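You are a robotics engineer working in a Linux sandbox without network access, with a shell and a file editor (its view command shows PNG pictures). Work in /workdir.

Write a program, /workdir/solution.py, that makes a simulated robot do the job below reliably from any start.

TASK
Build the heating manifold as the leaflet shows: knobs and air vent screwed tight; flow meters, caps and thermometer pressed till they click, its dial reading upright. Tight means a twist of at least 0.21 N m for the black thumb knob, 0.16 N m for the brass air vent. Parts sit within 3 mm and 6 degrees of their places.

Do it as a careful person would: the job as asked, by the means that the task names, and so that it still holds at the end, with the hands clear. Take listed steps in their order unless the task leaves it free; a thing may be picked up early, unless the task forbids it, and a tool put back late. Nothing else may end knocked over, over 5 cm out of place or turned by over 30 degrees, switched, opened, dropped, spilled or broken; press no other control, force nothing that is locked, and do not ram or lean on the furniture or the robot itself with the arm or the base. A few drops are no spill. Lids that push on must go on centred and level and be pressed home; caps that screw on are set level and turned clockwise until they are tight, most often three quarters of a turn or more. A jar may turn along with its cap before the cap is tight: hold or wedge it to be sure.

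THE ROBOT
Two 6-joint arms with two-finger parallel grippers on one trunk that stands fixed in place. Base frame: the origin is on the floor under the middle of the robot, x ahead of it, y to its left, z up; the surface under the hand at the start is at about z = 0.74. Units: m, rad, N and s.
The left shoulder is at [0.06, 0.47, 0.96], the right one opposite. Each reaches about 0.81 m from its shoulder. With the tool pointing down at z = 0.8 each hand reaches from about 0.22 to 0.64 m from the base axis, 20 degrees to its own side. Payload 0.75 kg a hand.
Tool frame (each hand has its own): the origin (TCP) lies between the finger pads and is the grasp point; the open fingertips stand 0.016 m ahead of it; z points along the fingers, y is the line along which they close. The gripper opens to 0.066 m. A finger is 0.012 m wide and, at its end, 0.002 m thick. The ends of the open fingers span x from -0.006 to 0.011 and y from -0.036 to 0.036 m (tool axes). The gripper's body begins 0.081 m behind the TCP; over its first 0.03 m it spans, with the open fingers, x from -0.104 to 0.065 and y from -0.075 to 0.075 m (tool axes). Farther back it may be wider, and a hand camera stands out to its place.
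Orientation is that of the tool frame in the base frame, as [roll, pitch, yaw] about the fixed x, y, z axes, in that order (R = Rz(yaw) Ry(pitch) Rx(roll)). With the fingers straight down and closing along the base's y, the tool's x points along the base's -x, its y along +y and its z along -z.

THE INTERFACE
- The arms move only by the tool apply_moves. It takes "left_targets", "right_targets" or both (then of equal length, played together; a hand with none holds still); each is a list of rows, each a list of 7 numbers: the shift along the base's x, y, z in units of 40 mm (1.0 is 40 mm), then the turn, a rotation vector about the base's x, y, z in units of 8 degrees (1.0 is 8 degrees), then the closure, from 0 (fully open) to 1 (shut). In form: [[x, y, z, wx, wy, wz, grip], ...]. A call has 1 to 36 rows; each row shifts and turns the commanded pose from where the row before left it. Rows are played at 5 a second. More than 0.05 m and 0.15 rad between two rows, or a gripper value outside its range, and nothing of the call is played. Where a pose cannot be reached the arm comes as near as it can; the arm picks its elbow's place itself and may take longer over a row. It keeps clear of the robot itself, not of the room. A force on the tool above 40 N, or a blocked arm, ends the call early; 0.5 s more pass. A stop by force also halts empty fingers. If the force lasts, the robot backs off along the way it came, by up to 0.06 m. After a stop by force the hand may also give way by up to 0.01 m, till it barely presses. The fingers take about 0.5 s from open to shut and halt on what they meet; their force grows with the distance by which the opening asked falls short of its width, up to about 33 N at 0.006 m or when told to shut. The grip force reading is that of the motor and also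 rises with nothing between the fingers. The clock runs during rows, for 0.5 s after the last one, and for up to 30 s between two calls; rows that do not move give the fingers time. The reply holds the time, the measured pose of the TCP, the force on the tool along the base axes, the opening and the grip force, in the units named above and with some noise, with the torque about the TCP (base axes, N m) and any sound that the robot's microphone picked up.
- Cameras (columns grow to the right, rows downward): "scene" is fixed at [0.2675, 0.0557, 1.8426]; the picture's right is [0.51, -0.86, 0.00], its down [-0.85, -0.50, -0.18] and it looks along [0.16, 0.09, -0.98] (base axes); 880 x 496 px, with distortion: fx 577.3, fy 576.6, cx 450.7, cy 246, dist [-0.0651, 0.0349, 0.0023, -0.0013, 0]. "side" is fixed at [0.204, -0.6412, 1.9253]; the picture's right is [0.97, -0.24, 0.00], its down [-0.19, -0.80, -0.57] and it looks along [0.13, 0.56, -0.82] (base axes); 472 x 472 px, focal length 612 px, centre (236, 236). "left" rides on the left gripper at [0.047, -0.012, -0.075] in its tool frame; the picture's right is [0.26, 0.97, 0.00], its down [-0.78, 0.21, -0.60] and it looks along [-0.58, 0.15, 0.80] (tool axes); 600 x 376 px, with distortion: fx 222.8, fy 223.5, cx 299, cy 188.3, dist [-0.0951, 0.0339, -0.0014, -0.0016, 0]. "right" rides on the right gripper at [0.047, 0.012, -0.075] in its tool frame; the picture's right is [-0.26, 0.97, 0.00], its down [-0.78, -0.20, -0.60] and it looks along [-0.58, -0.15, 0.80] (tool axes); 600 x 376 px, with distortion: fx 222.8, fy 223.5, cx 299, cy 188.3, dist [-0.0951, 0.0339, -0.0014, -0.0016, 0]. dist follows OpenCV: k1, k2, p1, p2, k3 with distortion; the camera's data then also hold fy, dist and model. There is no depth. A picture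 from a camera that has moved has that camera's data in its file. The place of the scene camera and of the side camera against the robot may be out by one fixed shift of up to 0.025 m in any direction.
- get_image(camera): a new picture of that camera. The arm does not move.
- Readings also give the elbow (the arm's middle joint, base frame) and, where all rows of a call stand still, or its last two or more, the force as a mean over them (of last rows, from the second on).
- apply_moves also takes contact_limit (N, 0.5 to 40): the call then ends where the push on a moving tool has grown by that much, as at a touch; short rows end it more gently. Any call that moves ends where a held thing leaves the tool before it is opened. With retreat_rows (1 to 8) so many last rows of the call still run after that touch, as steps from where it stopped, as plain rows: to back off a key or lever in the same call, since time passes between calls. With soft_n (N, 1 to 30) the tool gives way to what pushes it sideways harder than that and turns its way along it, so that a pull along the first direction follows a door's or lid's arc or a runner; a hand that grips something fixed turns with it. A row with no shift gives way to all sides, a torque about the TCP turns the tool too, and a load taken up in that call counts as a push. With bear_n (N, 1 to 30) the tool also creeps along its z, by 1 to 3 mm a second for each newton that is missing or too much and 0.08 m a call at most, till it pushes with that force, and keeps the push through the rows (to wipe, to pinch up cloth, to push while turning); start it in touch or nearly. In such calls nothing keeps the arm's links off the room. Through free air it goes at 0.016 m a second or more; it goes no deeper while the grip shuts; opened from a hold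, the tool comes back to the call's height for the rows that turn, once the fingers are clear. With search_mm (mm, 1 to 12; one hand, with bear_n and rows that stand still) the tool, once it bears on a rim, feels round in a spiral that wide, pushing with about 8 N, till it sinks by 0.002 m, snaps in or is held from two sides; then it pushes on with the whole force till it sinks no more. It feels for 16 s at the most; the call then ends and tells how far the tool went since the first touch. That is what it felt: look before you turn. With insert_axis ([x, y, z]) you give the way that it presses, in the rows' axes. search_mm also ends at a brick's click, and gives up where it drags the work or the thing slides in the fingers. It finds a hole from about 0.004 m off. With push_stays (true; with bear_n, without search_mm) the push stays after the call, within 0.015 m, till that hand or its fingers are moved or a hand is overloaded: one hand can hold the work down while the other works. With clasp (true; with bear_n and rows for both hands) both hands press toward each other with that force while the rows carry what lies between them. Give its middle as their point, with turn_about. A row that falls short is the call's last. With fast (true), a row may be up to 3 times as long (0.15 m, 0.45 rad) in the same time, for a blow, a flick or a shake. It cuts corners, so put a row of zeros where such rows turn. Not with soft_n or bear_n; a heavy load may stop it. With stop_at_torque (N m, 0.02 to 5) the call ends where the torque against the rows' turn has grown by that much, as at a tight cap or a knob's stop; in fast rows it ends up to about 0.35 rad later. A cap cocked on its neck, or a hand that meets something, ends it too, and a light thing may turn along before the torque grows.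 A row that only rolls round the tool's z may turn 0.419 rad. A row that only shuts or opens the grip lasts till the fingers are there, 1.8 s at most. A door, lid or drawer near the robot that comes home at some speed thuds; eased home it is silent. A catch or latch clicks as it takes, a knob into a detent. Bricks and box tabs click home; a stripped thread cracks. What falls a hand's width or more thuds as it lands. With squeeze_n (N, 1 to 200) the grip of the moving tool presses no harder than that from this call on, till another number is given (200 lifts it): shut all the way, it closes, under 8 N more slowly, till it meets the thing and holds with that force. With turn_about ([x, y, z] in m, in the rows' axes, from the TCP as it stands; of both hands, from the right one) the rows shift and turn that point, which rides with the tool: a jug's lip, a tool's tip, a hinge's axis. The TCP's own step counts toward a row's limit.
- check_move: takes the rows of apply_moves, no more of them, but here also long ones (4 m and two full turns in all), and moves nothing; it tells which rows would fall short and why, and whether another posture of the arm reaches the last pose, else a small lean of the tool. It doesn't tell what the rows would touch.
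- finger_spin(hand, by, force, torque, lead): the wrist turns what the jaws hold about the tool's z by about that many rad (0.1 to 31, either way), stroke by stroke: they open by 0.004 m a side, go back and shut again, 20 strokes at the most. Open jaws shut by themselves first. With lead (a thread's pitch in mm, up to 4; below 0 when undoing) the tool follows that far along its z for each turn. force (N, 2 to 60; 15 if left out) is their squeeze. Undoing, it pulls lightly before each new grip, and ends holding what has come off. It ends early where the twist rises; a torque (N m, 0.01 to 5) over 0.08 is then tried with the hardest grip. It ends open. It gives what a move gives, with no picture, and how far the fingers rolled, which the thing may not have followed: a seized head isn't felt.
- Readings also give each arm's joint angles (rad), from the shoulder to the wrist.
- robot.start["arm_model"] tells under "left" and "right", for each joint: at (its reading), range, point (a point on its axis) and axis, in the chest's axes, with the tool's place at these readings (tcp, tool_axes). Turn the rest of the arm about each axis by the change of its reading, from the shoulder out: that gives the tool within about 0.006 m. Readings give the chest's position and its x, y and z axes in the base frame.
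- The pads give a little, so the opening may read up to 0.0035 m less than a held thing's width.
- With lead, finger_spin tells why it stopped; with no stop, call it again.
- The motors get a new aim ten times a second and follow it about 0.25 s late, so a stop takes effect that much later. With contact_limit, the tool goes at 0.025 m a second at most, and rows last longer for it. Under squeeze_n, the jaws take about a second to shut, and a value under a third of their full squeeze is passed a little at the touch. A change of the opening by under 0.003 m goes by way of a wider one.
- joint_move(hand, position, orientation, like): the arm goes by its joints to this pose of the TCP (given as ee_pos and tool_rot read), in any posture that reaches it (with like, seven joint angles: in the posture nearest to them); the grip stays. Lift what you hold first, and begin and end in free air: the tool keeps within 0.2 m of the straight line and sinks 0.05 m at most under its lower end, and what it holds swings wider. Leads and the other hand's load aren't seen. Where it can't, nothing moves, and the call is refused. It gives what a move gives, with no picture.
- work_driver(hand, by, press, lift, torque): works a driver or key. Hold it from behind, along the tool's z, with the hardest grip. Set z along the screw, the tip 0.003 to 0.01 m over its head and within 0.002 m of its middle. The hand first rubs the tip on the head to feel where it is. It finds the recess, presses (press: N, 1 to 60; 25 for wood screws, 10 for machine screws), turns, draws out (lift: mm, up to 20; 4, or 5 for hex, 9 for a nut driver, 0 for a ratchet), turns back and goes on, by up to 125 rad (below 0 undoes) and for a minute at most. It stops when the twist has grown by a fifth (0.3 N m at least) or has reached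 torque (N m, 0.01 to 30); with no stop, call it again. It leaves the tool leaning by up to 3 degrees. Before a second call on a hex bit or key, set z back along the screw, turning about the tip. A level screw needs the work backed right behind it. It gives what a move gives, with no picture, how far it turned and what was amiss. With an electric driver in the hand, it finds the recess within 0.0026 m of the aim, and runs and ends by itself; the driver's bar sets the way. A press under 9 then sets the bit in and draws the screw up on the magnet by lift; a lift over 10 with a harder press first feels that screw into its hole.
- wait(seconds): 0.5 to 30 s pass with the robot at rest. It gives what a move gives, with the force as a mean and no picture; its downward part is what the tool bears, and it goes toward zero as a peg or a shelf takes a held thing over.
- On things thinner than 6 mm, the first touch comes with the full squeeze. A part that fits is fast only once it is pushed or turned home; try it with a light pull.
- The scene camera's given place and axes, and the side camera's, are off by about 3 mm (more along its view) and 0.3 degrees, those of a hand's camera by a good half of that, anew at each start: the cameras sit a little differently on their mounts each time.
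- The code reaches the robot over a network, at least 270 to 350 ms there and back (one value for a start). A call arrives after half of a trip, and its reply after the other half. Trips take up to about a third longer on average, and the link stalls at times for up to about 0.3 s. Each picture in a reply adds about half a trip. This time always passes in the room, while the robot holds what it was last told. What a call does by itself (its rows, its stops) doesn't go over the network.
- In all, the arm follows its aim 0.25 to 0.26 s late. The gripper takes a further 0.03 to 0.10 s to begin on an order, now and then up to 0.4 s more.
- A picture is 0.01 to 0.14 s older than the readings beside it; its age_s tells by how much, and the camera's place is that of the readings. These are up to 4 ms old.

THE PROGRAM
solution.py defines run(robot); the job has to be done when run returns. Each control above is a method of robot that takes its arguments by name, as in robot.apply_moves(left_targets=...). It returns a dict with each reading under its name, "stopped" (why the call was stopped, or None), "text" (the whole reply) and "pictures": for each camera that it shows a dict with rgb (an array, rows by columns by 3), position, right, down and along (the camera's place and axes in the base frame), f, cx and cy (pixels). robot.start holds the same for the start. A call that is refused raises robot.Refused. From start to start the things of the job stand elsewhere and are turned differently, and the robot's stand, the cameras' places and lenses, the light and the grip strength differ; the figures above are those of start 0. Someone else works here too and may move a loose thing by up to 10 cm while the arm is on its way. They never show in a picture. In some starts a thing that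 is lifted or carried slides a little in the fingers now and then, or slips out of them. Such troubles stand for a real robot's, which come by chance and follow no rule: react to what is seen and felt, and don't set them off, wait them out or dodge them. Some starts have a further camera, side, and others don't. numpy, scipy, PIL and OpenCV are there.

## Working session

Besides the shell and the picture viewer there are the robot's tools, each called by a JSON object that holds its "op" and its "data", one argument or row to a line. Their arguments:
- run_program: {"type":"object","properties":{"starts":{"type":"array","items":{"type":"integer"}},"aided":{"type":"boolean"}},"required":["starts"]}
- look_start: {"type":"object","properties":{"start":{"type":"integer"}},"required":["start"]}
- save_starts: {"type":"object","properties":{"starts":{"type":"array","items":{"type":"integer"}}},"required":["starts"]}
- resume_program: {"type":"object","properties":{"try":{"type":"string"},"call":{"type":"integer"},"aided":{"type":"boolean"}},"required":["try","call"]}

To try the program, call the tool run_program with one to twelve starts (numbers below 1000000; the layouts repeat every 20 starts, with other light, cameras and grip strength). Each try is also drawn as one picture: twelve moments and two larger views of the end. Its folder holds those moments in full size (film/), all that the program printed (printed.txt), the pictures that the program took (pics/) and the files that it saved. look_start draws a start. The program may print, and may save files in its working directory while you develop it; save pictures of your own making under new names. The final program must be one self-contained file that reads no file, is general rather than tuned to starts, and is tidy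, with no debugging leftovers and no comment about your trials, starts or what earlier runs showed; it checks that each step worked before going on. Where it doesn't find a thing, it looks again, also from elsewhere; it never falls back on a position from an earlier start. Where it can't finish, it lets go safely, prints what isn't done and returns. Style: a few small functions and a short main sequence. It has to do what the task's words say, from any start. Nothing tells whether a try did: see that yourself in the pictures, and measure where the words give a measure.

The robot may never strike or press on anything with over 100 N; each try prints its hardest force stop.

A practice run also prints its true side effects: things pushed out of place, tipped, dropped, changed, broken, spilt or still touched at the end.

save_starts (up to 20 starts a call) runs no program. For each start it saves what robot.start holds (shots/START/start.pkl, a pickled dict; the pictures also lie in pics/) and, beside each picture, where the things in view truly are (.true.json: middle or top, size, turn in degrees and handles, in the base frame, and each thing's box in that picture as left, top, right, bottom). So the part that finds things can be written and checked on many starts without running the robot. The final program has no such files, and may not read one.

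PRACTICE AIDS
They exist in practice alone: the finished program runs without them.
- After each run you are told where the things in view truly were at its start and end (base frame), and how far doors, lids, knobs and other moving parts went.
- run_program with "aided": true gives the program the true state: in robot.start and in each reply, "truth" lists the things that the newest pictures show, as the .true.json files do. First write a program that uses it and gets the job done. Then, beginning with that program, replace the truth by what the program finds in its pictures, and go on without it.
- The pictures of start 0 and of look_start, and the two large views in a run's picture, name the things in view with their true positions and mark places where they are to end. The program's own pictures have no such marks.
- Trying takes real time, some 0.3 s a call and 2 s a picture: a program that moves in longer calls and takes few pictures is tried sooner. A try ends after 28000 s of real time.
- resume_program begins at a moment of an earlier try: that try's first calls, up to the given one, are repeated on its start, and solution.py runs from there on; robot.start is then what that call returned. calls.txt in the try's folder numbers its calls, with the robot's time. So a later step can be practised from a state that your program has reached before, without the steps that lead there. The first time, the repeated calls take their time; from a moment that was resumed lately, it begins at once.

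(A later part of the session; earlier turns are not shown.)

View /workdir/runs/002_start0/film.png

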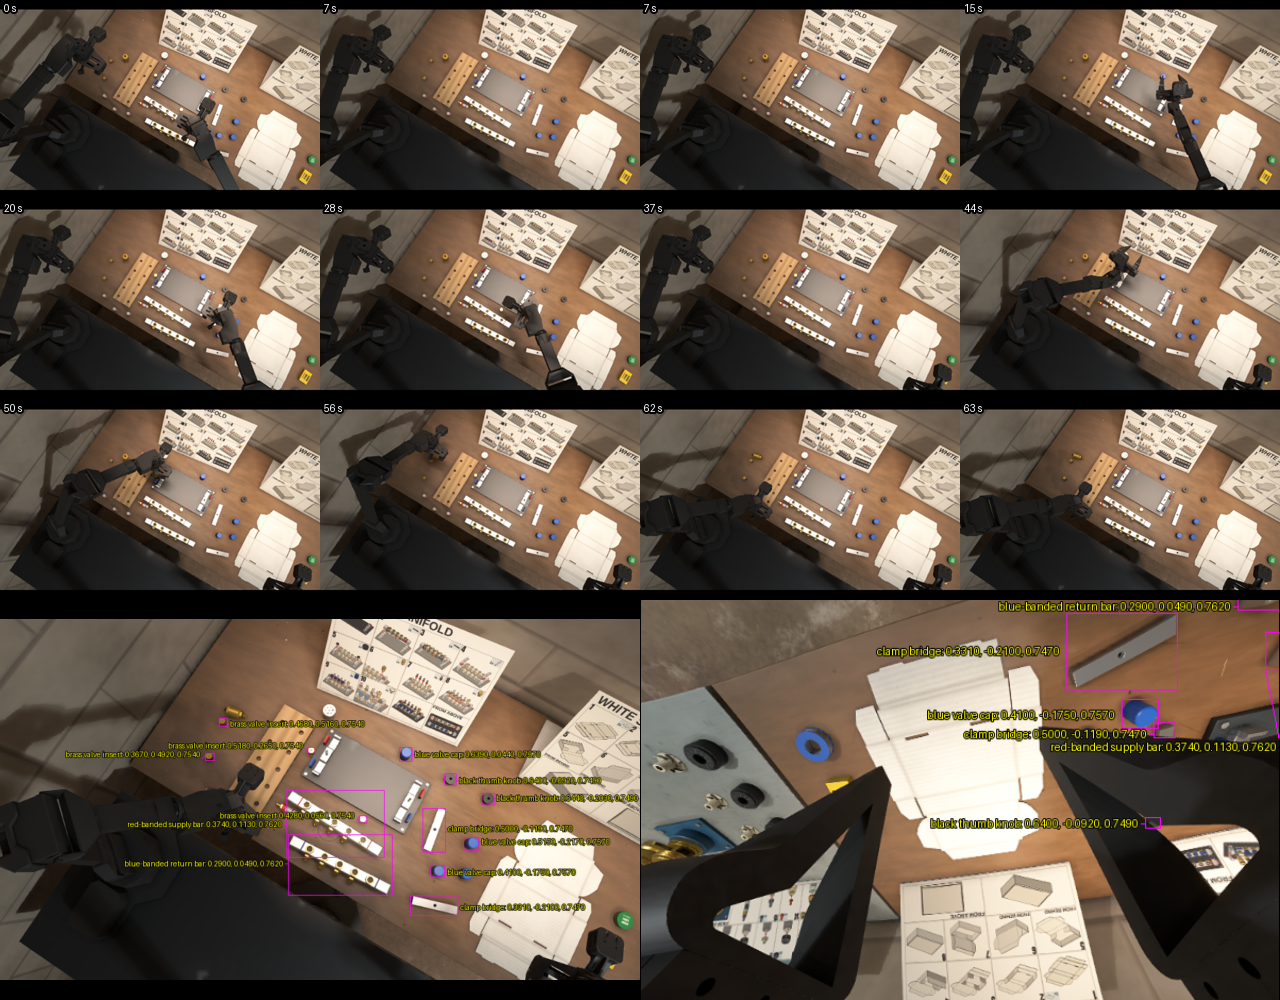

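```bash
cd /workdir; cat > mont.py <<'EOF'
import sys,cv2,numpy as np
def mont(files,out,cols=2,scale=1.5,flip=False,crop=None):
    ims=[]
    for f in files:
        im=cv2.imread(f) if isinstance(f,str) else f
        if crop: im=im[crop[1]:crop[3],crop[0]:crop[2]]
        if flip: im=im[::-1,::-1]
        im=cv2.resize(np.ascontiguousarray(im),None,fx=scale,fy=scale,interpolation=cv2.INTER_CUBIC)
        if isinstance(f,str): cv2.putText(im,f.split('/')[-1][:-4],(5,18),0,0.55,(0,255,0),1)
        ims.append(im)
    H=max(i.shape[0] for i in ims);W=max(i.shape[1] for i in ims)
    rows=(len(ims)+cols-1)//cols
    o=np.zeros((rows*H,cols*W,3),np.uint8)
    for k,i in enumerate(ims): o[k//cols*H:k//cols*H+i.shape[0],k%cols*W:k%cols*W+i.shape[1]]=i
    cv2.imwrite(out,o)
if __name__=='__main__':
    import argparse
    p=argparse.ArgumentParser();p.add_argument('f',nargs='+');p.add_argument('-o',default='v/a.png');p.add_argument('-c',type=int,default=2);p.add_argument('-s',type=float,default=1.5);p.add_argument('--flip',action='store_true');p.add_argument('--crop',type=int,nargs=4)
    a=p.parse_args();mont(a.f,a.o,a.c,a.s,a.flip,a.crop)
EOF
P=runs/002_start0/pics; python3 mont.py $P/008_right.png $P/025_left.png --flip -c 1 -s 2.2 -o v/a.png;  python3 mont.py $P/01[2479]_right.png -o v/b.png;  python3 mont.py $P/029_left.png $P/031_left.png $P/036_left.png $P/039_left.png -o v/c.png
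```

```text
(no output)
```

View /workdir/v/a.png

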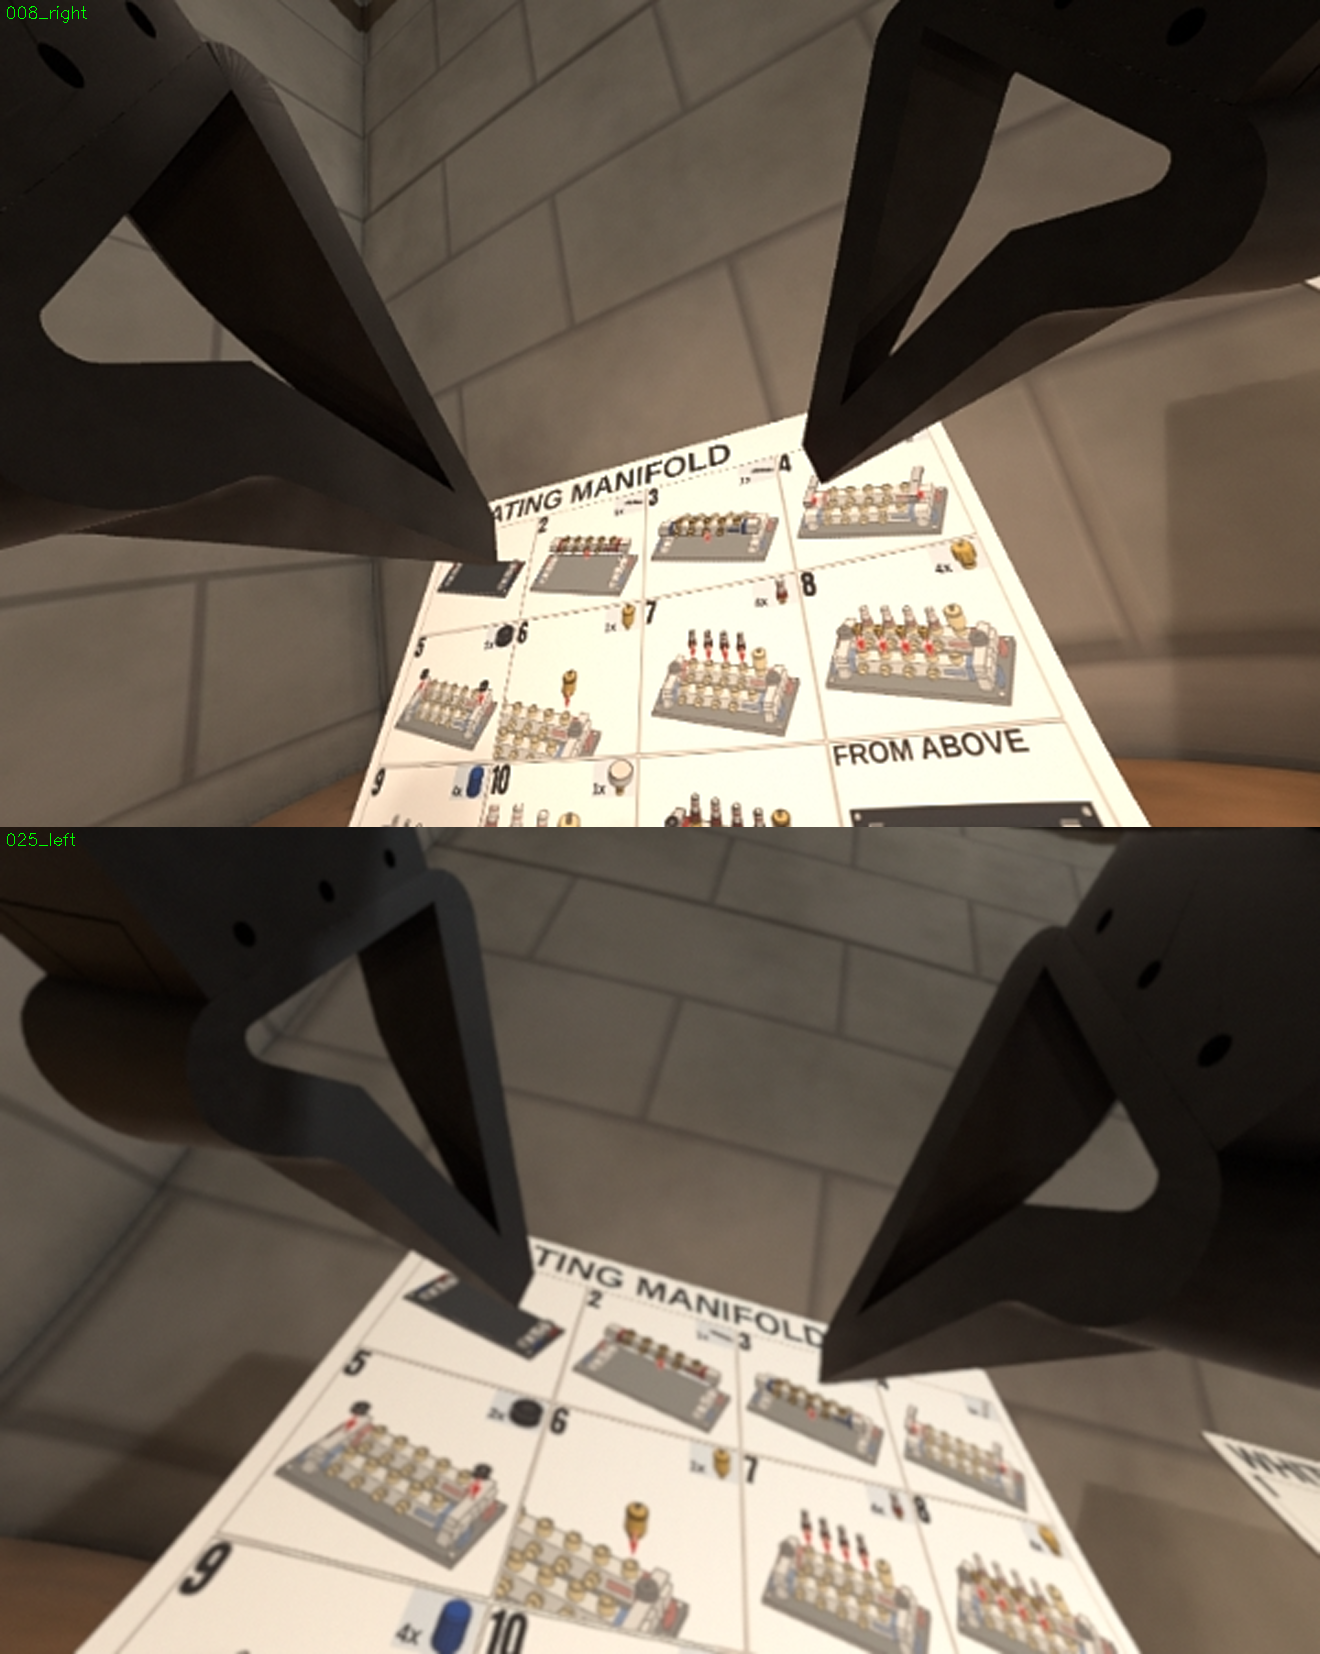

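View /workdir/v/b.png

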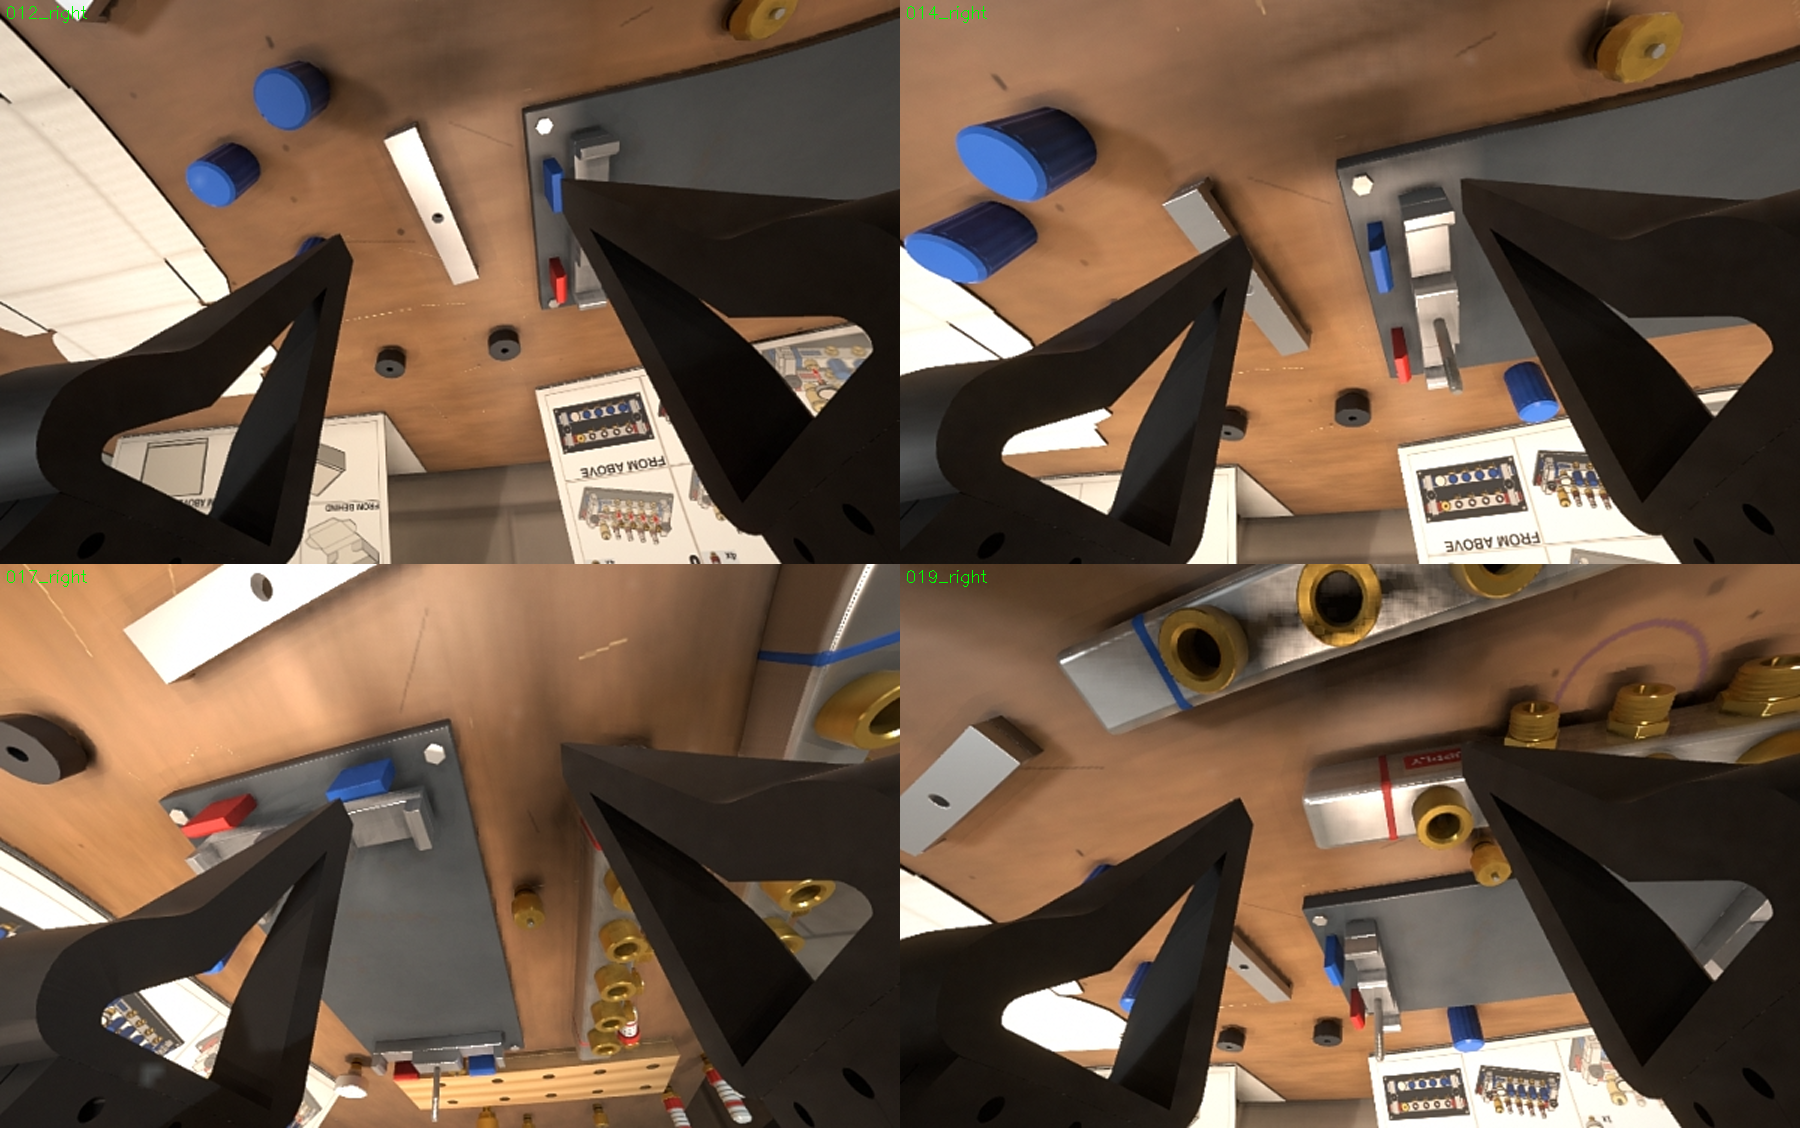

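View /workdir/v/c.png

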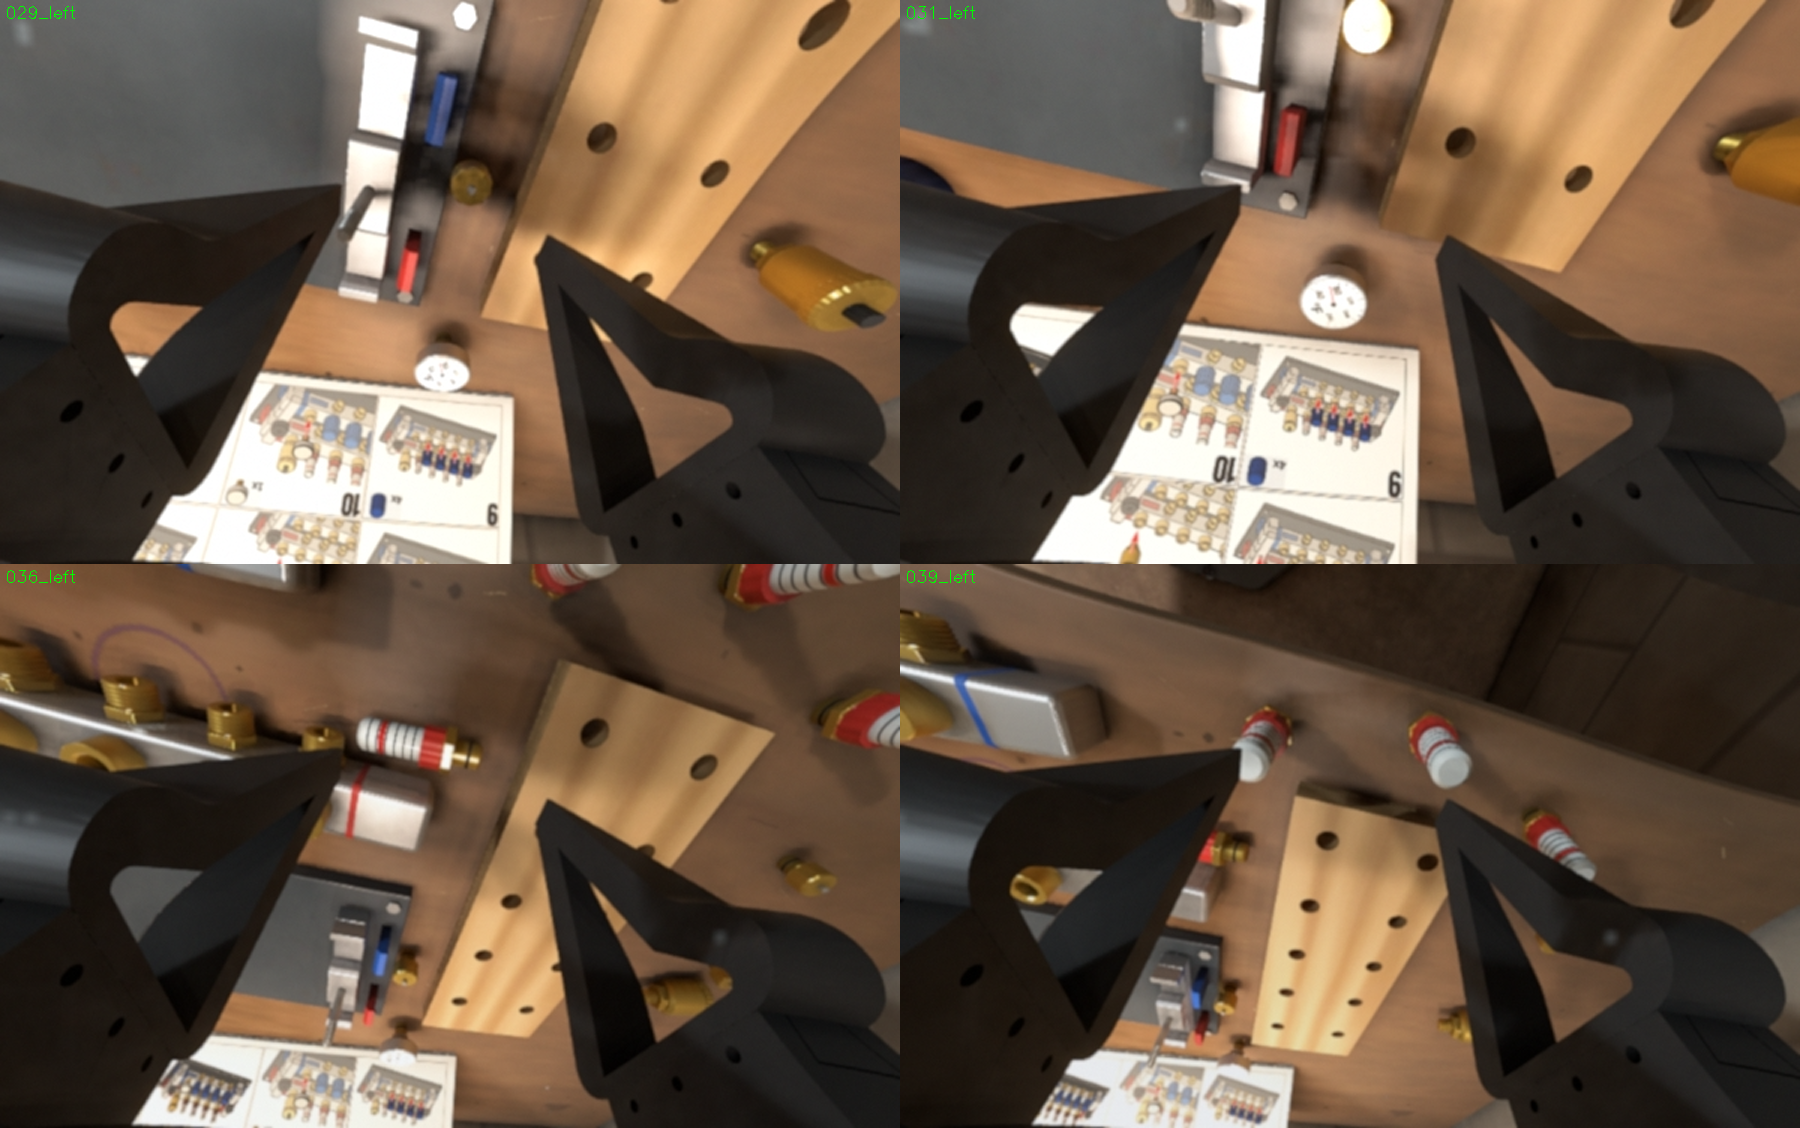

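```bash
cd /workdir; python3 -c "
import pickle
L=pickle.load(open('runs/002_start0/log.pkl','rb'))
names=set()
for r in L:
    t=r['truth']
    tt=t['things'] if isinstance(t,dict) and 'things' in t else t
    print(type(t),len(tt), list(t.keys()) if isinstance(t,dict) else '')
print(L[-1]['truth'])
print(L[-1]['text'])
"; python3 -c "
import json,glob
import numpy as np
from collections import defaultdict
D=defaultdict(list)
for s in range(20):
    for t in json.load(open(f'/workdir/shots/{s}/pics/000_scene.true.json'))['things']:
        D[t['name']].append(t['centre']+[t['yaw'],t['tilt']])
for k,v in D.items():
    v=np.array(v); print(k,len(v),v.min(0),v.max(0))
print(np.array(D['red-banded supply bar']));print(np.array(D['blue-banded return bar']))
print([v for v in D['flow meter'] if v[4]])
"
```

```text
<class 'list'> 16 
<class 'list'> 16 
<class 'list'> 16 
<class 'list'> 16 
<class 'list'> 16 
<class 'list'> 16 
<class 'list'> 16 
<class 'list'> 16 
<class 'list'> 16 
<class 'list'> 16 
<class 'list'> 16 
<class 'list'> 16 
<class 'list'> 16 
<class 'list'> 16 
<class 'list'> 16 
<class 'list'> 16 
<class 'list'> 16 
<class 'list'> 16 
<class 'list'> 16 
<class 'list'> 16 
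<class 'list'> 16 
<class 'list'> 16 
<class 'list'> 16 
<class 'list'> 16 
<class 'list'> 16 
<class 'list'> 16 
<class 'list'> 16 
<class 'list'> 16 
<class 'list'> 16 
<class 'list'> 16 
[{'name': 'red-banded supply bar', 'centre': [0.374, 0.113, 0.762], 'size': [0.28, 0.045, 0.044], 'yaw': -92.0, 'tilt': 0, 'foot_top_z': [0.74, 0.784]}, {'name': 'blue-banded return bar', 'centre': [0.29, 0.049, 0.762], 'size': [0.28, 0.045, 0.044], 'yaw': -86.0, 'tilt': 0, 'foot_top_z': [0.74, 0.784]}, {'name': 'clamp bridge', 'centre': [0.331, -0.21, 0.747], 'size': [0.02, 0.116, 0.015], 'yaw': 17.0, 'tilt': 0, 'foot_top_z': [0.74, 0.755]}, {'name': 'clamp bridge', 'centre': [0.5, -0.119, 0.747], 'size': [0.02, 0.116, 0.015], 'yaw': 98.0, 'tilt': 0, 'foot_top_z': [0.74, 0.755]}, {'name': 'brass valve insert', 'centre': [0.367, 0.492, 0.754], 'size': [0.019, 0.019, 0.029], 'yaw': -83.0, 'tilt': 0, 'foot_top_z': [0.74, 0.769]}, {'name': 'brass valve insert', 'centre': [0.518, 0.265, 0.754], 'size': [0.019, 0.019, 0.029], 'yaw': -8.0, 'tilt': 0, 'foot_top_z': [0.74, 0.769]}, {'name': 'brass valve insert', 'centre': [0.428, 0.056, 0.754], 'size': [0.019, 0.019, 0.029], 'yaw': -10.0, 'tilt': 0, 'foot_top_z': [0.74, 0.769]}, {'name': 'brass valve insert', 'centre': [0.468, 0.516, 0.754], 'size': [0.019, 0.019, 0.029], 'yaw': -95.0, 'tilt': 0, 'foot_top_z': [0.74, 0.769]}, {'name': 'black thumb knob', 'centre': [0.644, -0.203, 0.749], 'size': [0.029, 0.029, 0.019], 'yaw': 107.0, 'tilt': 0, 'foot_top_z': [0.74, 0.759]}, {'name': 'black thumb knob', 'centre': [0.64, -0.092, 0.749], 'size': [0.029, 0.029, 0.019], 'yaw': -36.0, 'tilt': 0, 'foot_top_z': [0.74, 0.759]}, {'name': 'flow meter', 'centre': [0.255, 0.349, 0.769], 'size': [0.023, 0.02, 0.058], 'yaw': 24.0, 'tilt': 0, 'foot_top_z': [0.74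, 0.798]}, {'name': 'blue valve cap', 'centre': [0.515, -0.217, 0.757], 'size': [0.028, 0.028, 0.035], 'yaw': -168.0, 'tilt': 0, 'foot_top_z': [0.74, 0.775]}, {'name': 'flow meter', 'centre': [0.271, 0.276, 0.769], 'size': [0.023, 0.02, 0.058], 'yaw': 14.0, 'tilt': 0, 'foot_top_z': [0.74, 0.798]}, {'name': 'blue valve cap', 'centre': [0.639, 0.044, 0.757], 'size': [0.028, 0.028, 0.035], 'yaw': -170.0, 'tilt': 0, 'foot_top_z': [0.74, 0.775]}, {'name': 'flow meter', 'centre': [0.286, 0.43, 0.769], 'size': [0.023, 0.02, 0.058], 'yaw': -91.0, 'tilt': 0, 'foot_top_z': [0.74, 0.798]}, {'name': 'blue valve cap', 'centre': [0.41, -0.175, 0.757], 'size': [0.028, 0.028, 0.035], 'yaw': -148.0, 'tilt': 0, 'foot_top_z': [0.74, 0.775]}]
taken
red-banded supply bar 20 [ 3.14e-01 -1.00e-03  7.62e-01 -9.30e+01  0.00e+00] [  0.422   0.169   0.762 102.      0.   ]
blue-banded return bar 20 [ 2.27e-01 -2.30e-02  7.62e-01 -1.02e+02  0.00e+00] [ 0.306  0.15   0.762 96.     0.   ]
clamp bridge 40 [   0.223   -0.311    0.747 -173.       0.   ] [ 6.26e-01 -2.00e-03  7.47e-01  1.75e+02  0.00e+00]
brass valve insert 80 [ 2.03e-01 -1.90e-02  7.49e-01 -1.78e+02  0.00e+00] [  0.708   0.586   0.761 180.     74.   ]
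black thumb knob 40 [   0.262   -0.319    0.749 -178.       0.   ] [6.88e-01 3.10e-02 7.49e-01 1.73e+02 0.00e+00]
flow meter 60 [ 2.12e-01  3.10e-02  7.50e-01 -1.73e+02  0.00e+00] [  0.721   0.526   0.769 176.     95.   ]
blue valve cap 60 [   0.226   -0.344    0.757 -180.       0.   ] [7.21e-01 1.59e-01 7.57e-01 1.80e+02 0.00e+00]
[[ 3.74e-01  1.13e-01  7.62e-01 -9.20e+01  0.00e+00]
 [ 3.72e-01  1.00e-02  7.62e-01  9.20e+01  0.00e+00]
 [ 3.22e-01  2.60e-02  7.62e-01 -9.10e+01  0.00e+00]
 [ 3.94e-01  5.00e-03  7.62e-01 -8.20e+01  0.00e+00]
 [ 3.14e-01  3.60e-02  7.62e-01 -9.00e+01  0.00e+00]
 [ 3.36e-01  5.00e-02  7.62e-01 -9.00e+01  0.00e+00]
 [ 3.44e-01  4.90e-02  7.62e-01 -8.60e+01  0.00e+00]
 [ 3.45e-01  1.80e-02  7.62e-01 -8.20e+01  0.00e+00]
 [ 3.29e-01  7.20e-02  7.62e-01 -9.00e+01  0.00e+00]
 [ 3.48e-01  9.60e-02  7.62e-01 -9.10e+01  0.00e+00]
 [ 3.36e-01  5.00e-02  7.62e-01 -9.00e+01  0.00e+00]
 [ 3.27e-01  5.40e-02  7.62e-01 -8.80e+01  0.00e+00]
 [ 3.47e-01  5.20e-02  7.62e-01 -9.20e+01  0.00e+00]
 [ 3.85e-01  7.80e-02  7.62e-01  1.02e+02  0.00e+00]
 [ 3.86e-01  1.00e-01  7.62e-01 -9.00e+01  0.00e+00]
 [ 3.76e-01  1.20e-02  7.62e-01 -8.90e+01  0.00e+00]
 [ 3.37e-01  2.90e-02  7.62e-01 -9.10e+01  0.00e+00]
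 [ 3.45e-01  9.00e-02  7.62e-01  8.80e+01  0.00e+00]
 [ 4.22e-01 -1.00e-03  7.62e-01  9.00e+01  0.00e+00]
 [ 3.78e-01  1.69e-01  7.62e-01 -9.30e+01  0.00e+00]]
[[ 2.90e-01  4.90e-02  7.62e-01 -8.60e+01  0.00e+00]
 [ 2.27e-01  4.20e-02  7.62e-01  8.80e+01  0.00e+00]
 [ 2.42e-01  4.90e-02  7.62e-01 -9.40e+01  0.00e+00]
 [ 3.06e-01  5.00e-02  7.62e-01 -9.00e+01  0.00e+00]
 [ 2.46e-01  5.90e-02  7.62e-01  9.10e+01  0.00e+00]
 [ 2.57e-01 -2.30e-02  7.62e-01  9.60e+01  0.00e+00]
 [ 2.60e-01  6.50e-02  7.62e-01 -9.00e+01  0.00e+00]
 [ 2.41e-01 -8.00e-03  7.62e-01 -8.60e+01  0.00e+00]
 [ 2.47e-01  5.10e-02  7.62e-01 -9.30e+01  0.00e+00]
 [ 2.59e-01  1.23e-01  7.62e-01 -8.40e+01  0.00e+00]
 [ 2.69e-01  5.10e-02  7.62e-01  9.20e+01  0.00e+00]
 [ 2.42e-01  8.00e-03  7.62e-01 -8.70e+01  0.00e+00]
 [ 2.33e-01  4.80e-02  7.62e-01 -8.90e+01  0.00e+00]
 [ 2.87e-01  5.50e-02  7.62e-01 -8.80e+01  0.00e+00]
 [ 2.73e-01  9.90e-02  7.62e-01 -1.02e+02  0.00e+00]
 [ 3.06e-01  1.00e-01  7.62e-01 -9.00e+01  0.00e+00]
 [ 2.46e-01  6.70e-02  7.62e-01 -8.70e+01  0.00e+00]
 [ 2.70e-01  2.00e-02  7.62e-01 -8.90e+01  0.00e+00]
 [ 3.06e-01  5.00e-02  7.62e-01 -9.00e+01  0.00e+00]
 [ 3.06e-01  1.50e-01  7.62e-01 -9.00e+01  0.00e+00]]
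[[0.38, 0.409, 0.75, -14.0, 95], [0.538, 0.404, 0.75, 2.0, 95], [0.257, 0.4, 0.75, 170.0, 95], [0.372, 0.087, 0.761, -18.0, 53], [0.597, 0.362, 0.75, -71.0, 95]]
```

{"op": "look_start", "data": {
  "start": 12
}}

```text
clock: 0.0
left_ee_pos: [0.331, 0.3304, 1.0492]
left_tool_rot: [3.136, -0.012, 3.14]
left_ft_force: [0.5, 1.2, -0.4]
left_moment: [0.02, 0.01, -0.01]
left_gripper_width: 0.0661
left_grip_force: 0.2
left_joint angles: [0.475, -0.169, 0.0, 1.796, 0.0, 1.529, 0.473]
left_elbow: [0.0662, 0.4656, 1.2655]
right_ee_pos: [0.2888, 0.0079, 1.0455]
right_tool_rot: [-3.128, -0.009, -3.138]
right_ft_force: [-0.3, 1.6, 0.5]
right_moment: [-0.07, 0.0, 0.01]
right_gripper_width: 0.0659
right_grip_force: 0.0
right_joint angles: [1.124, 0.824, 0.0, 0.318, 0.002, 2.018, 1.121]
right_elbow: [0.1707, -0.235, 1.1187]
chest position: [-0.0, 0.0, 0.9599]
chest axes: [[1.0, -0.0002, 0.0], [0.0002, 1.0, 0.0], [0.0, 0.0, 1.0]]
pictures: runs/003_start12/pics/000_scene.png, runs/003_start12/pics/000_right.png, runs/003_start12/pics/000_left.png, runs/003_start12/pics/000_side.png
```

```bash
cd /workdir; python3 -c "
import json,glob
for s in range(20):
    for t in json.load(open(f'/workdir/shots/{s}/pics/000_scene.true.json'))['things']:
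        if t['tilt']: print(s,t)
"
python3 -c "
import cv2,numpy as np
for s in range(12,20,4):
    ims=[cv2.imread(f'shots/{i}/pics/000_scene.png') for i in range(s,s+4)]
"; ls v
```

```text
3 {'name': 'flow meter', 'centre': [0.38, 0.409, 0.75], 'size': [0.023, 0.02, 0.058], 'yaw': -14.0, 'tilt': 95, 'foot_top_z': [0.732, 0.767], 'box': [555, 192, 580, 203]}
5 {'name': 'flow meter', 'centre': [0.538, 0.404, 0.75], 'size': [0.023, 0.02, 0.058], 'yaw': 2.0, 'tilt': 95, 'foot_top_z': [0.736, 0.764], 'box': [372, 115, 395, 132]}
10 {'name': 'flow meter', 'centre': [0.257, 0.4, 0.75], 'size': [0.023, 0.02, 0.058], 'yaw': 170.0, 'tilt': 95, 'foot_top_z': [0.732, 0.767], 'box': [272, 285, 304, 301]}
11 {'name': 'flow meter', 'centre': [0.372, 0.087, 0.761], 'size': [0.023, 0.02, 0.058], 'yaw': -18.0, 'tilt': 53, 'foot_top_z': [0.734, 0.789], 'box': [430, 271, 444, 288]}
16 {'name': 'brass valve insert', 'centre': [0.568, 0.301, 0.749], 'size': [0.019, 0.019, 0.029], 'yaw': 87.0, 'tilt': 74, 'foot_top_z': [0.735, 0.764], 'box': [365, 191, 374, 203]}
16 {'name': 'flow meter', 'centre': [0.597, 0.362, 0.75], 'size': [0.023, 0.02, 0.058], 'yaw': -71.0, 'tilt': 95, 'foot_top_z': [0.736, 0.764], 'box': [342, 172, 352, 194]}
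a.png
b.png
c.png
scenes0.png
scenes12.png
scenes16.png
scenes4.png
scenes8.png
```

View /workdir/v/scenes12.png

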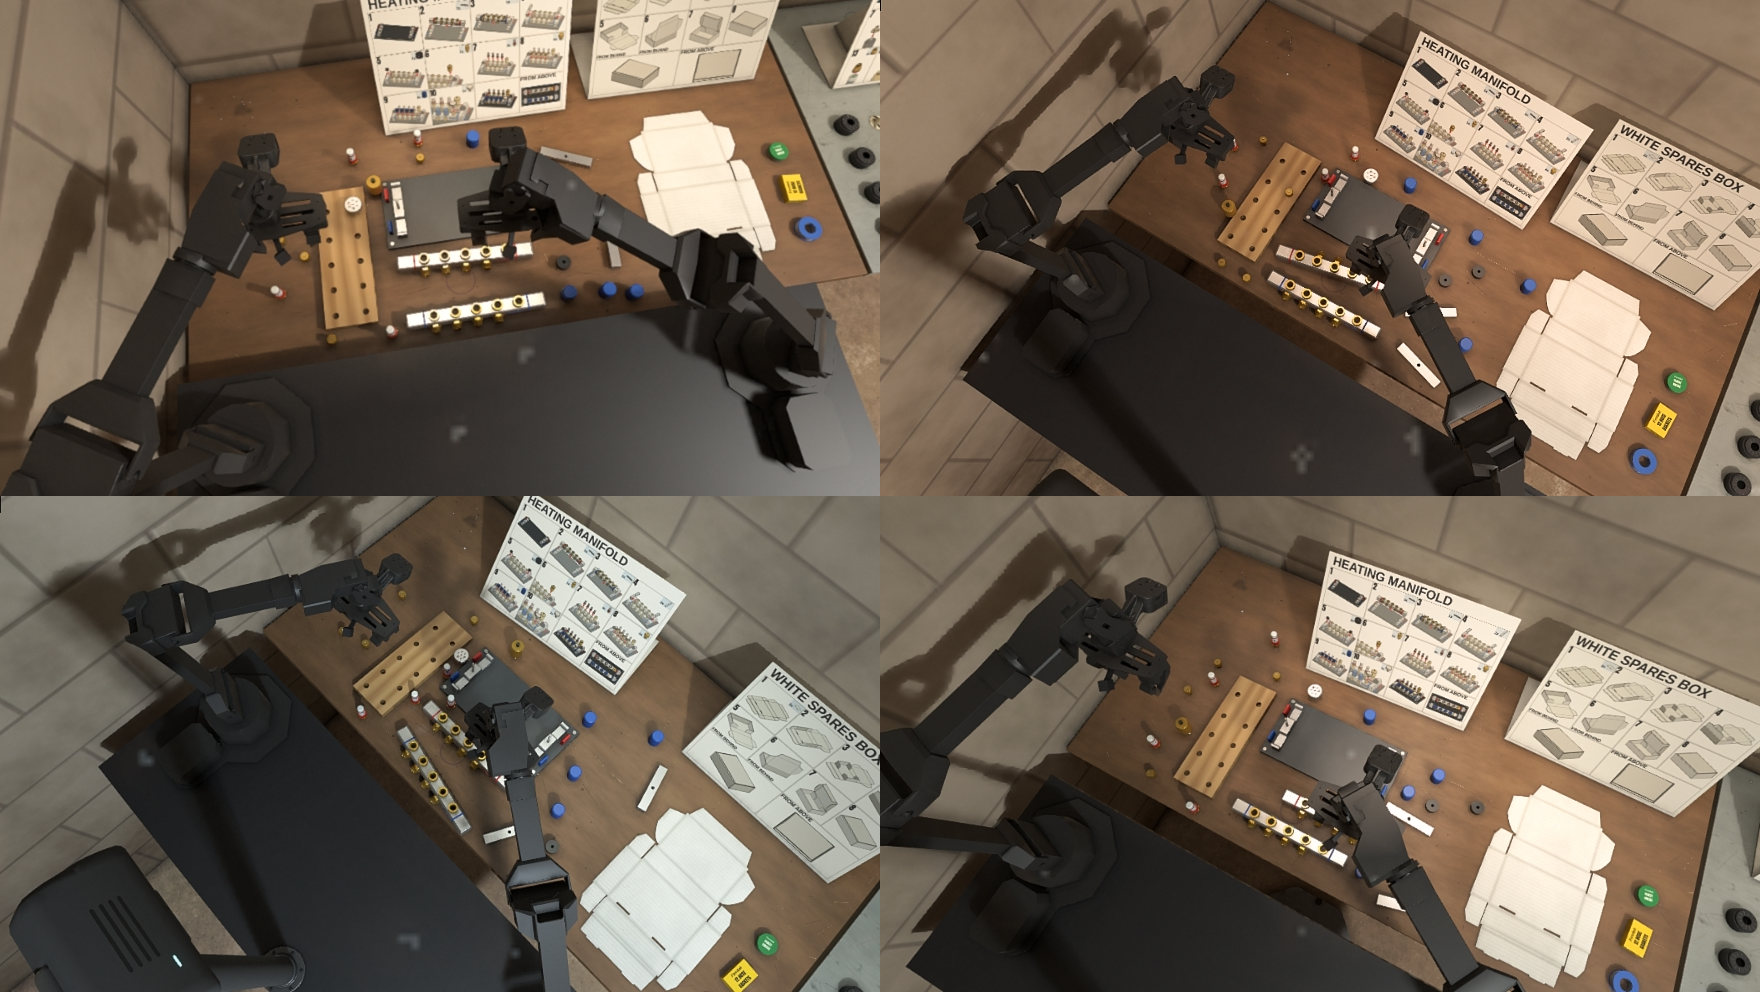

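View /workdir/v/scenes16.png

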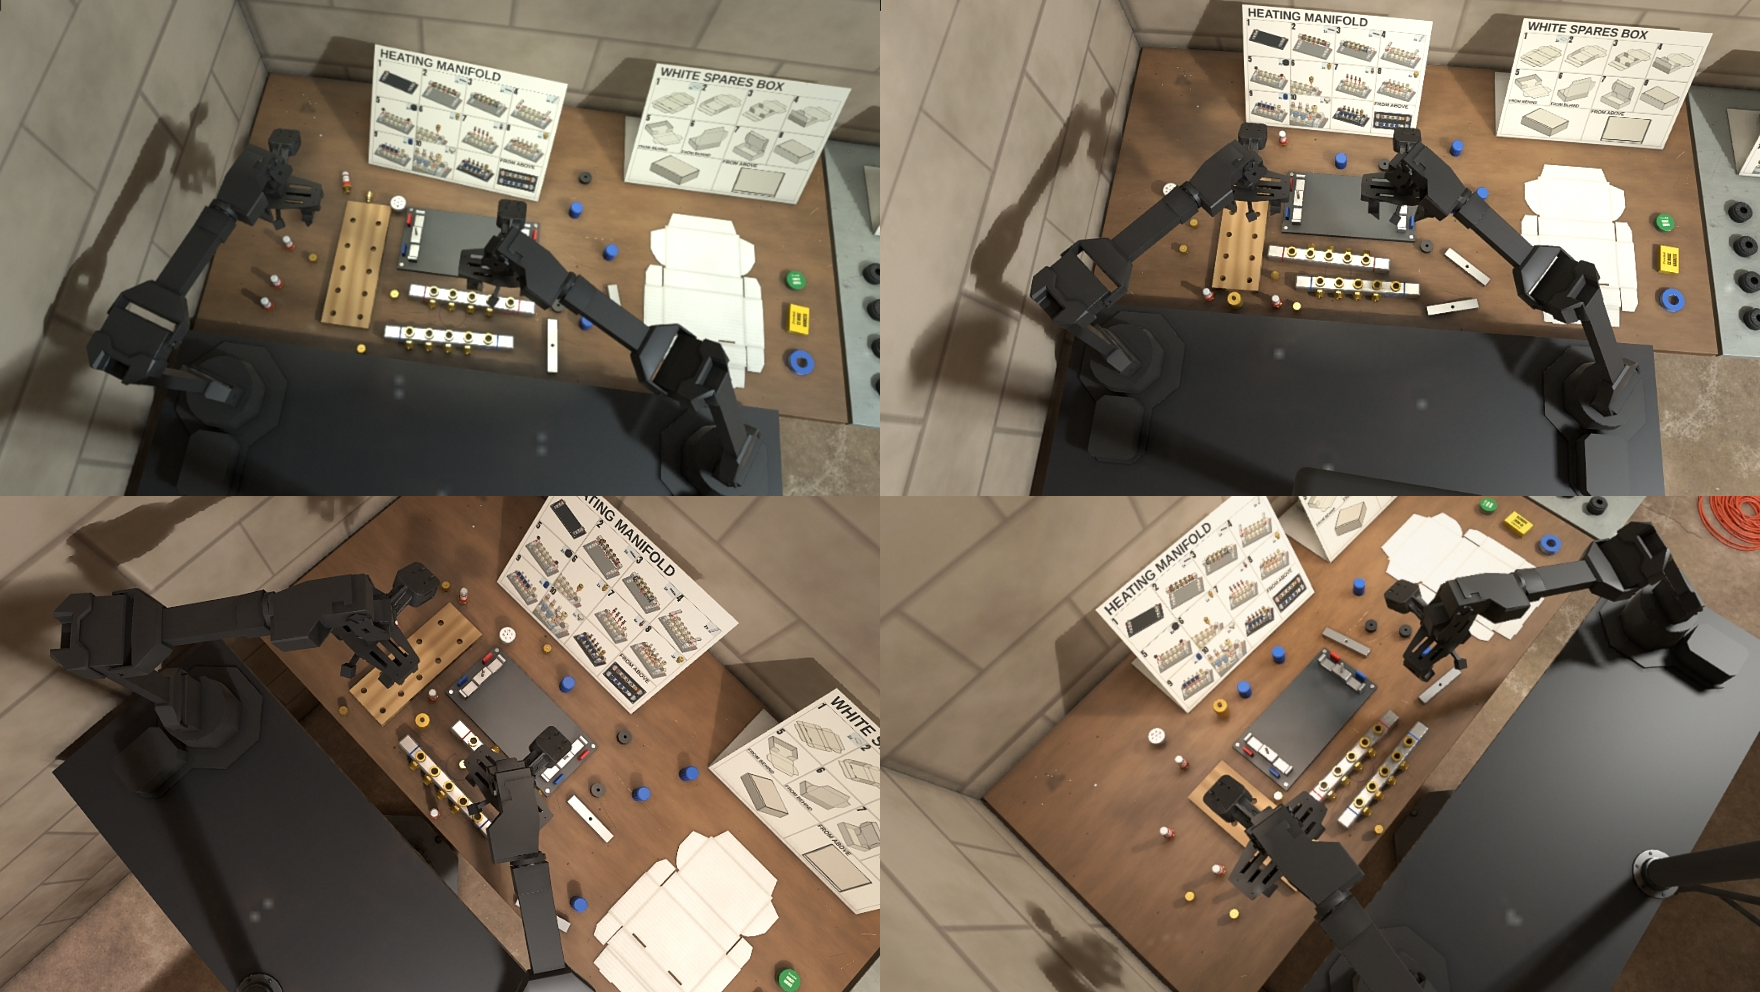

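```bash
cd /workdir; cat > dev.py <<'EOF'
import numpy as np, cv2, pickle, json
from scipy.spatial.transform import Rotation as Rot
def start(s): return pickle.load(open(f'/workdir/shots/{s}/start.pkl','rb'))
def truth(s,c='scene'): return json.load(open(f'/workdir/shots/{s}/pics/000_{c}.true.json'))['things']
def camR(p):
    R=np.array([p['right'],p['down'],p['along']],float).T
    u,_,v=np.linalg.svd(R); return u@v
def proj(p,P,R=None,t=None):
    R=camR(p) if R is None else R; t=np.array(p['position']) if t is None else t
    c=(np.asarray(P,float)-t)@R
    x,y=c[...,0]/c[...,2],c[...,1]/c[...,2]
    k1,k2,p1,p2,k3=p.get('dist',[0]*5)
    r2=x*x+y*y; k=1+k1*r2+k2*r2*r2
    return np.stack([p['cx']+p['f']*(x*k+2*p1*x*y+p2*(r2+2*x*x)),p['cy']+p.get('fy',p['f'])*(y*k+p1*(r2+2*y*y)+2*p2*x*y)],-1)
def rays(p,uv):
    K=np.array([[p['f'],0,p['cx']],[0,p.get('fy',p['f']),p['cy']],[0,0,1.]])
    q=cv2.undistortPointsIter(np.asarray(uv,float).reshape(-1,1,2),K,np.array(p.get('dist',[0]*5),float),None,None,(3,50,1e-9)).reshape(-1,2)
    return np.c_[q,np.ones(len(q))]
def back(p,uv,z,R=None,t=None):
    R=camR(p) if R is None else R; t=np.array(p['position']) if t is None else t
    d=rays(p,uv)@R.T
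    return t+d*((z-t[2])/d[:,2])[:,None]
def ortho(p,z,x0,x1,y0,y1,res,R=None,t=None):
    xs=np.arange(x1,x0,-res); ys=np.arange(y1,y0,-res)
    X,Y=np.meshgrid(xs,ys,indexing='ij')
    uv=proj(p,np.stack([X,Y,np.full_like(X,z)],-1),R,t).astype(np.float32)
    return cv2.remap(p['rgb'],uv[...,0],uv[...,1],cv2.INTER_CUBIC)
def save(f,rgb): cv2.imwrite(f,np.ascontiguousarray(rgb[...,::-1]))
def calib(s,c='scene'):
    from scipy.optimize import least_squares
    p=start(s)['pictures'][c]; T=truth(s,c)
    T=[t for t in T if 'box' in t and max(t['size'])<0.06 and not t['tilt']]
    P=np.array([t['centre'] for t in T]); uv=np.array([[(t['box'][0]+t['box'][2])/2,(t['box'][1]+t['box'][3])/2] for t in T])
    r=least_squares(lambda x:(proj(p,P,t=p['position']+x)-uv).ravel(),np.zeros(3))
    return r.x,np.abs(r.fun).max()
EOF
python3 -c "
from dev import *
ims=[]
for s in range(20):
    p=start(s)['pictures']['scene']
    d,e=calib(s); print(s,d.round(4),round(e,2), calib(s,'side')[0].round(4))
    o=ortho(p,0.745,0.15,0.8,-0.4,0.65,0.0025,t=p['position']+d)
    for sy in(0.47,-0.47): cv2.circle(o,(int((0.65-sy)/0.0025),int((0.8-0.06)/0.0025)),int(0.6/0.0025),(0,255,0),1)
    cv2.putText(o,str(s),(5,18),0,0.6,(255,255,0),2)
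    ims.append(o)
save('v/a.png',np.vstack([np.hstack(ims[i:i+4]) for i in range(0,20,4)]))
"
```

```text
0 [-0.0114  0.0042 -0.0094] 0.93 [-0.016  -0.0021 -0.0085]
1 [-0.0058  0.0016 -0.0106] 3.31 [-0.0127 -0.004  -0.0064]
2 [-0.013   0.0195 -0.01  ] 0.94 [-0.0041  0.0126 -0.0148]
3 [-0.013   0.0123 -0.0142] 1.05 [-0.0144  0.0048 -0.0022]
4 [-0.0117  0.0131 -0.0085] 1.83 [-0.0067  0.0156 -0.0085]
5 [-0.0143  0.0088 -0.0137] 0.94 [-0.014   0.0118 -0.008 ]
6 [-0.0096  0.0145 -0.0068] 1.37 [-0.0042  0.0102 -0.0105]
7 [ 0.0085 -0.0088 -0.0024] 0.89 [ 0.0052 -0.0077  0.0015]
8 [ 0.0172  0.0046 -0.0105] 1.8 [ 0.0078  0.0074 -0.0077]
9 [ 0.0129  0.0157 -0.0057] 1.13 [ 0.0059  0.0122 -0.0114]
10 [ 0.0151 -0.0047 -0.01  ] 1.39 [ 0.0129 -0.0085 -0.0052]
11 [-0.0055  0.0113 -0.0142] 1.02 [-0.0029  0.0087  0.0016]
12 [-0.0155 -0.0125 -0.0079] 1.04 [-0.0109 -0.0102 -0.0058]
13 [-0.0075 -0.0069 -0.0005] 1.42 [-0.0079 -0.0146 -0.0116]
14 [-0.006   0.0158 -0.0062] 0.83 [-0.0083  0.0118 -0.0018]
15 [ 0.018  -0.0001 -0.0163] 2.1 [ 0.0097  0.0009 -0.0059]
16 [ 0.0134 -0.0176 -0.0023] 1.69 [ 0.0124 -0.0126 -0.0076]
17 [-0.0073 -0.0119 -0.0142] 1.41 [-0.0067 -0.0106 -0.0109]
18 [-0.0104 -0.0023 -0.006 ] 1.38 [-0.0112  0.001  -0.0052]
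19 [-0.0043  0.0094 -0.0058] 1.41 [-0.0068  0.0144 -0.009 ]
```

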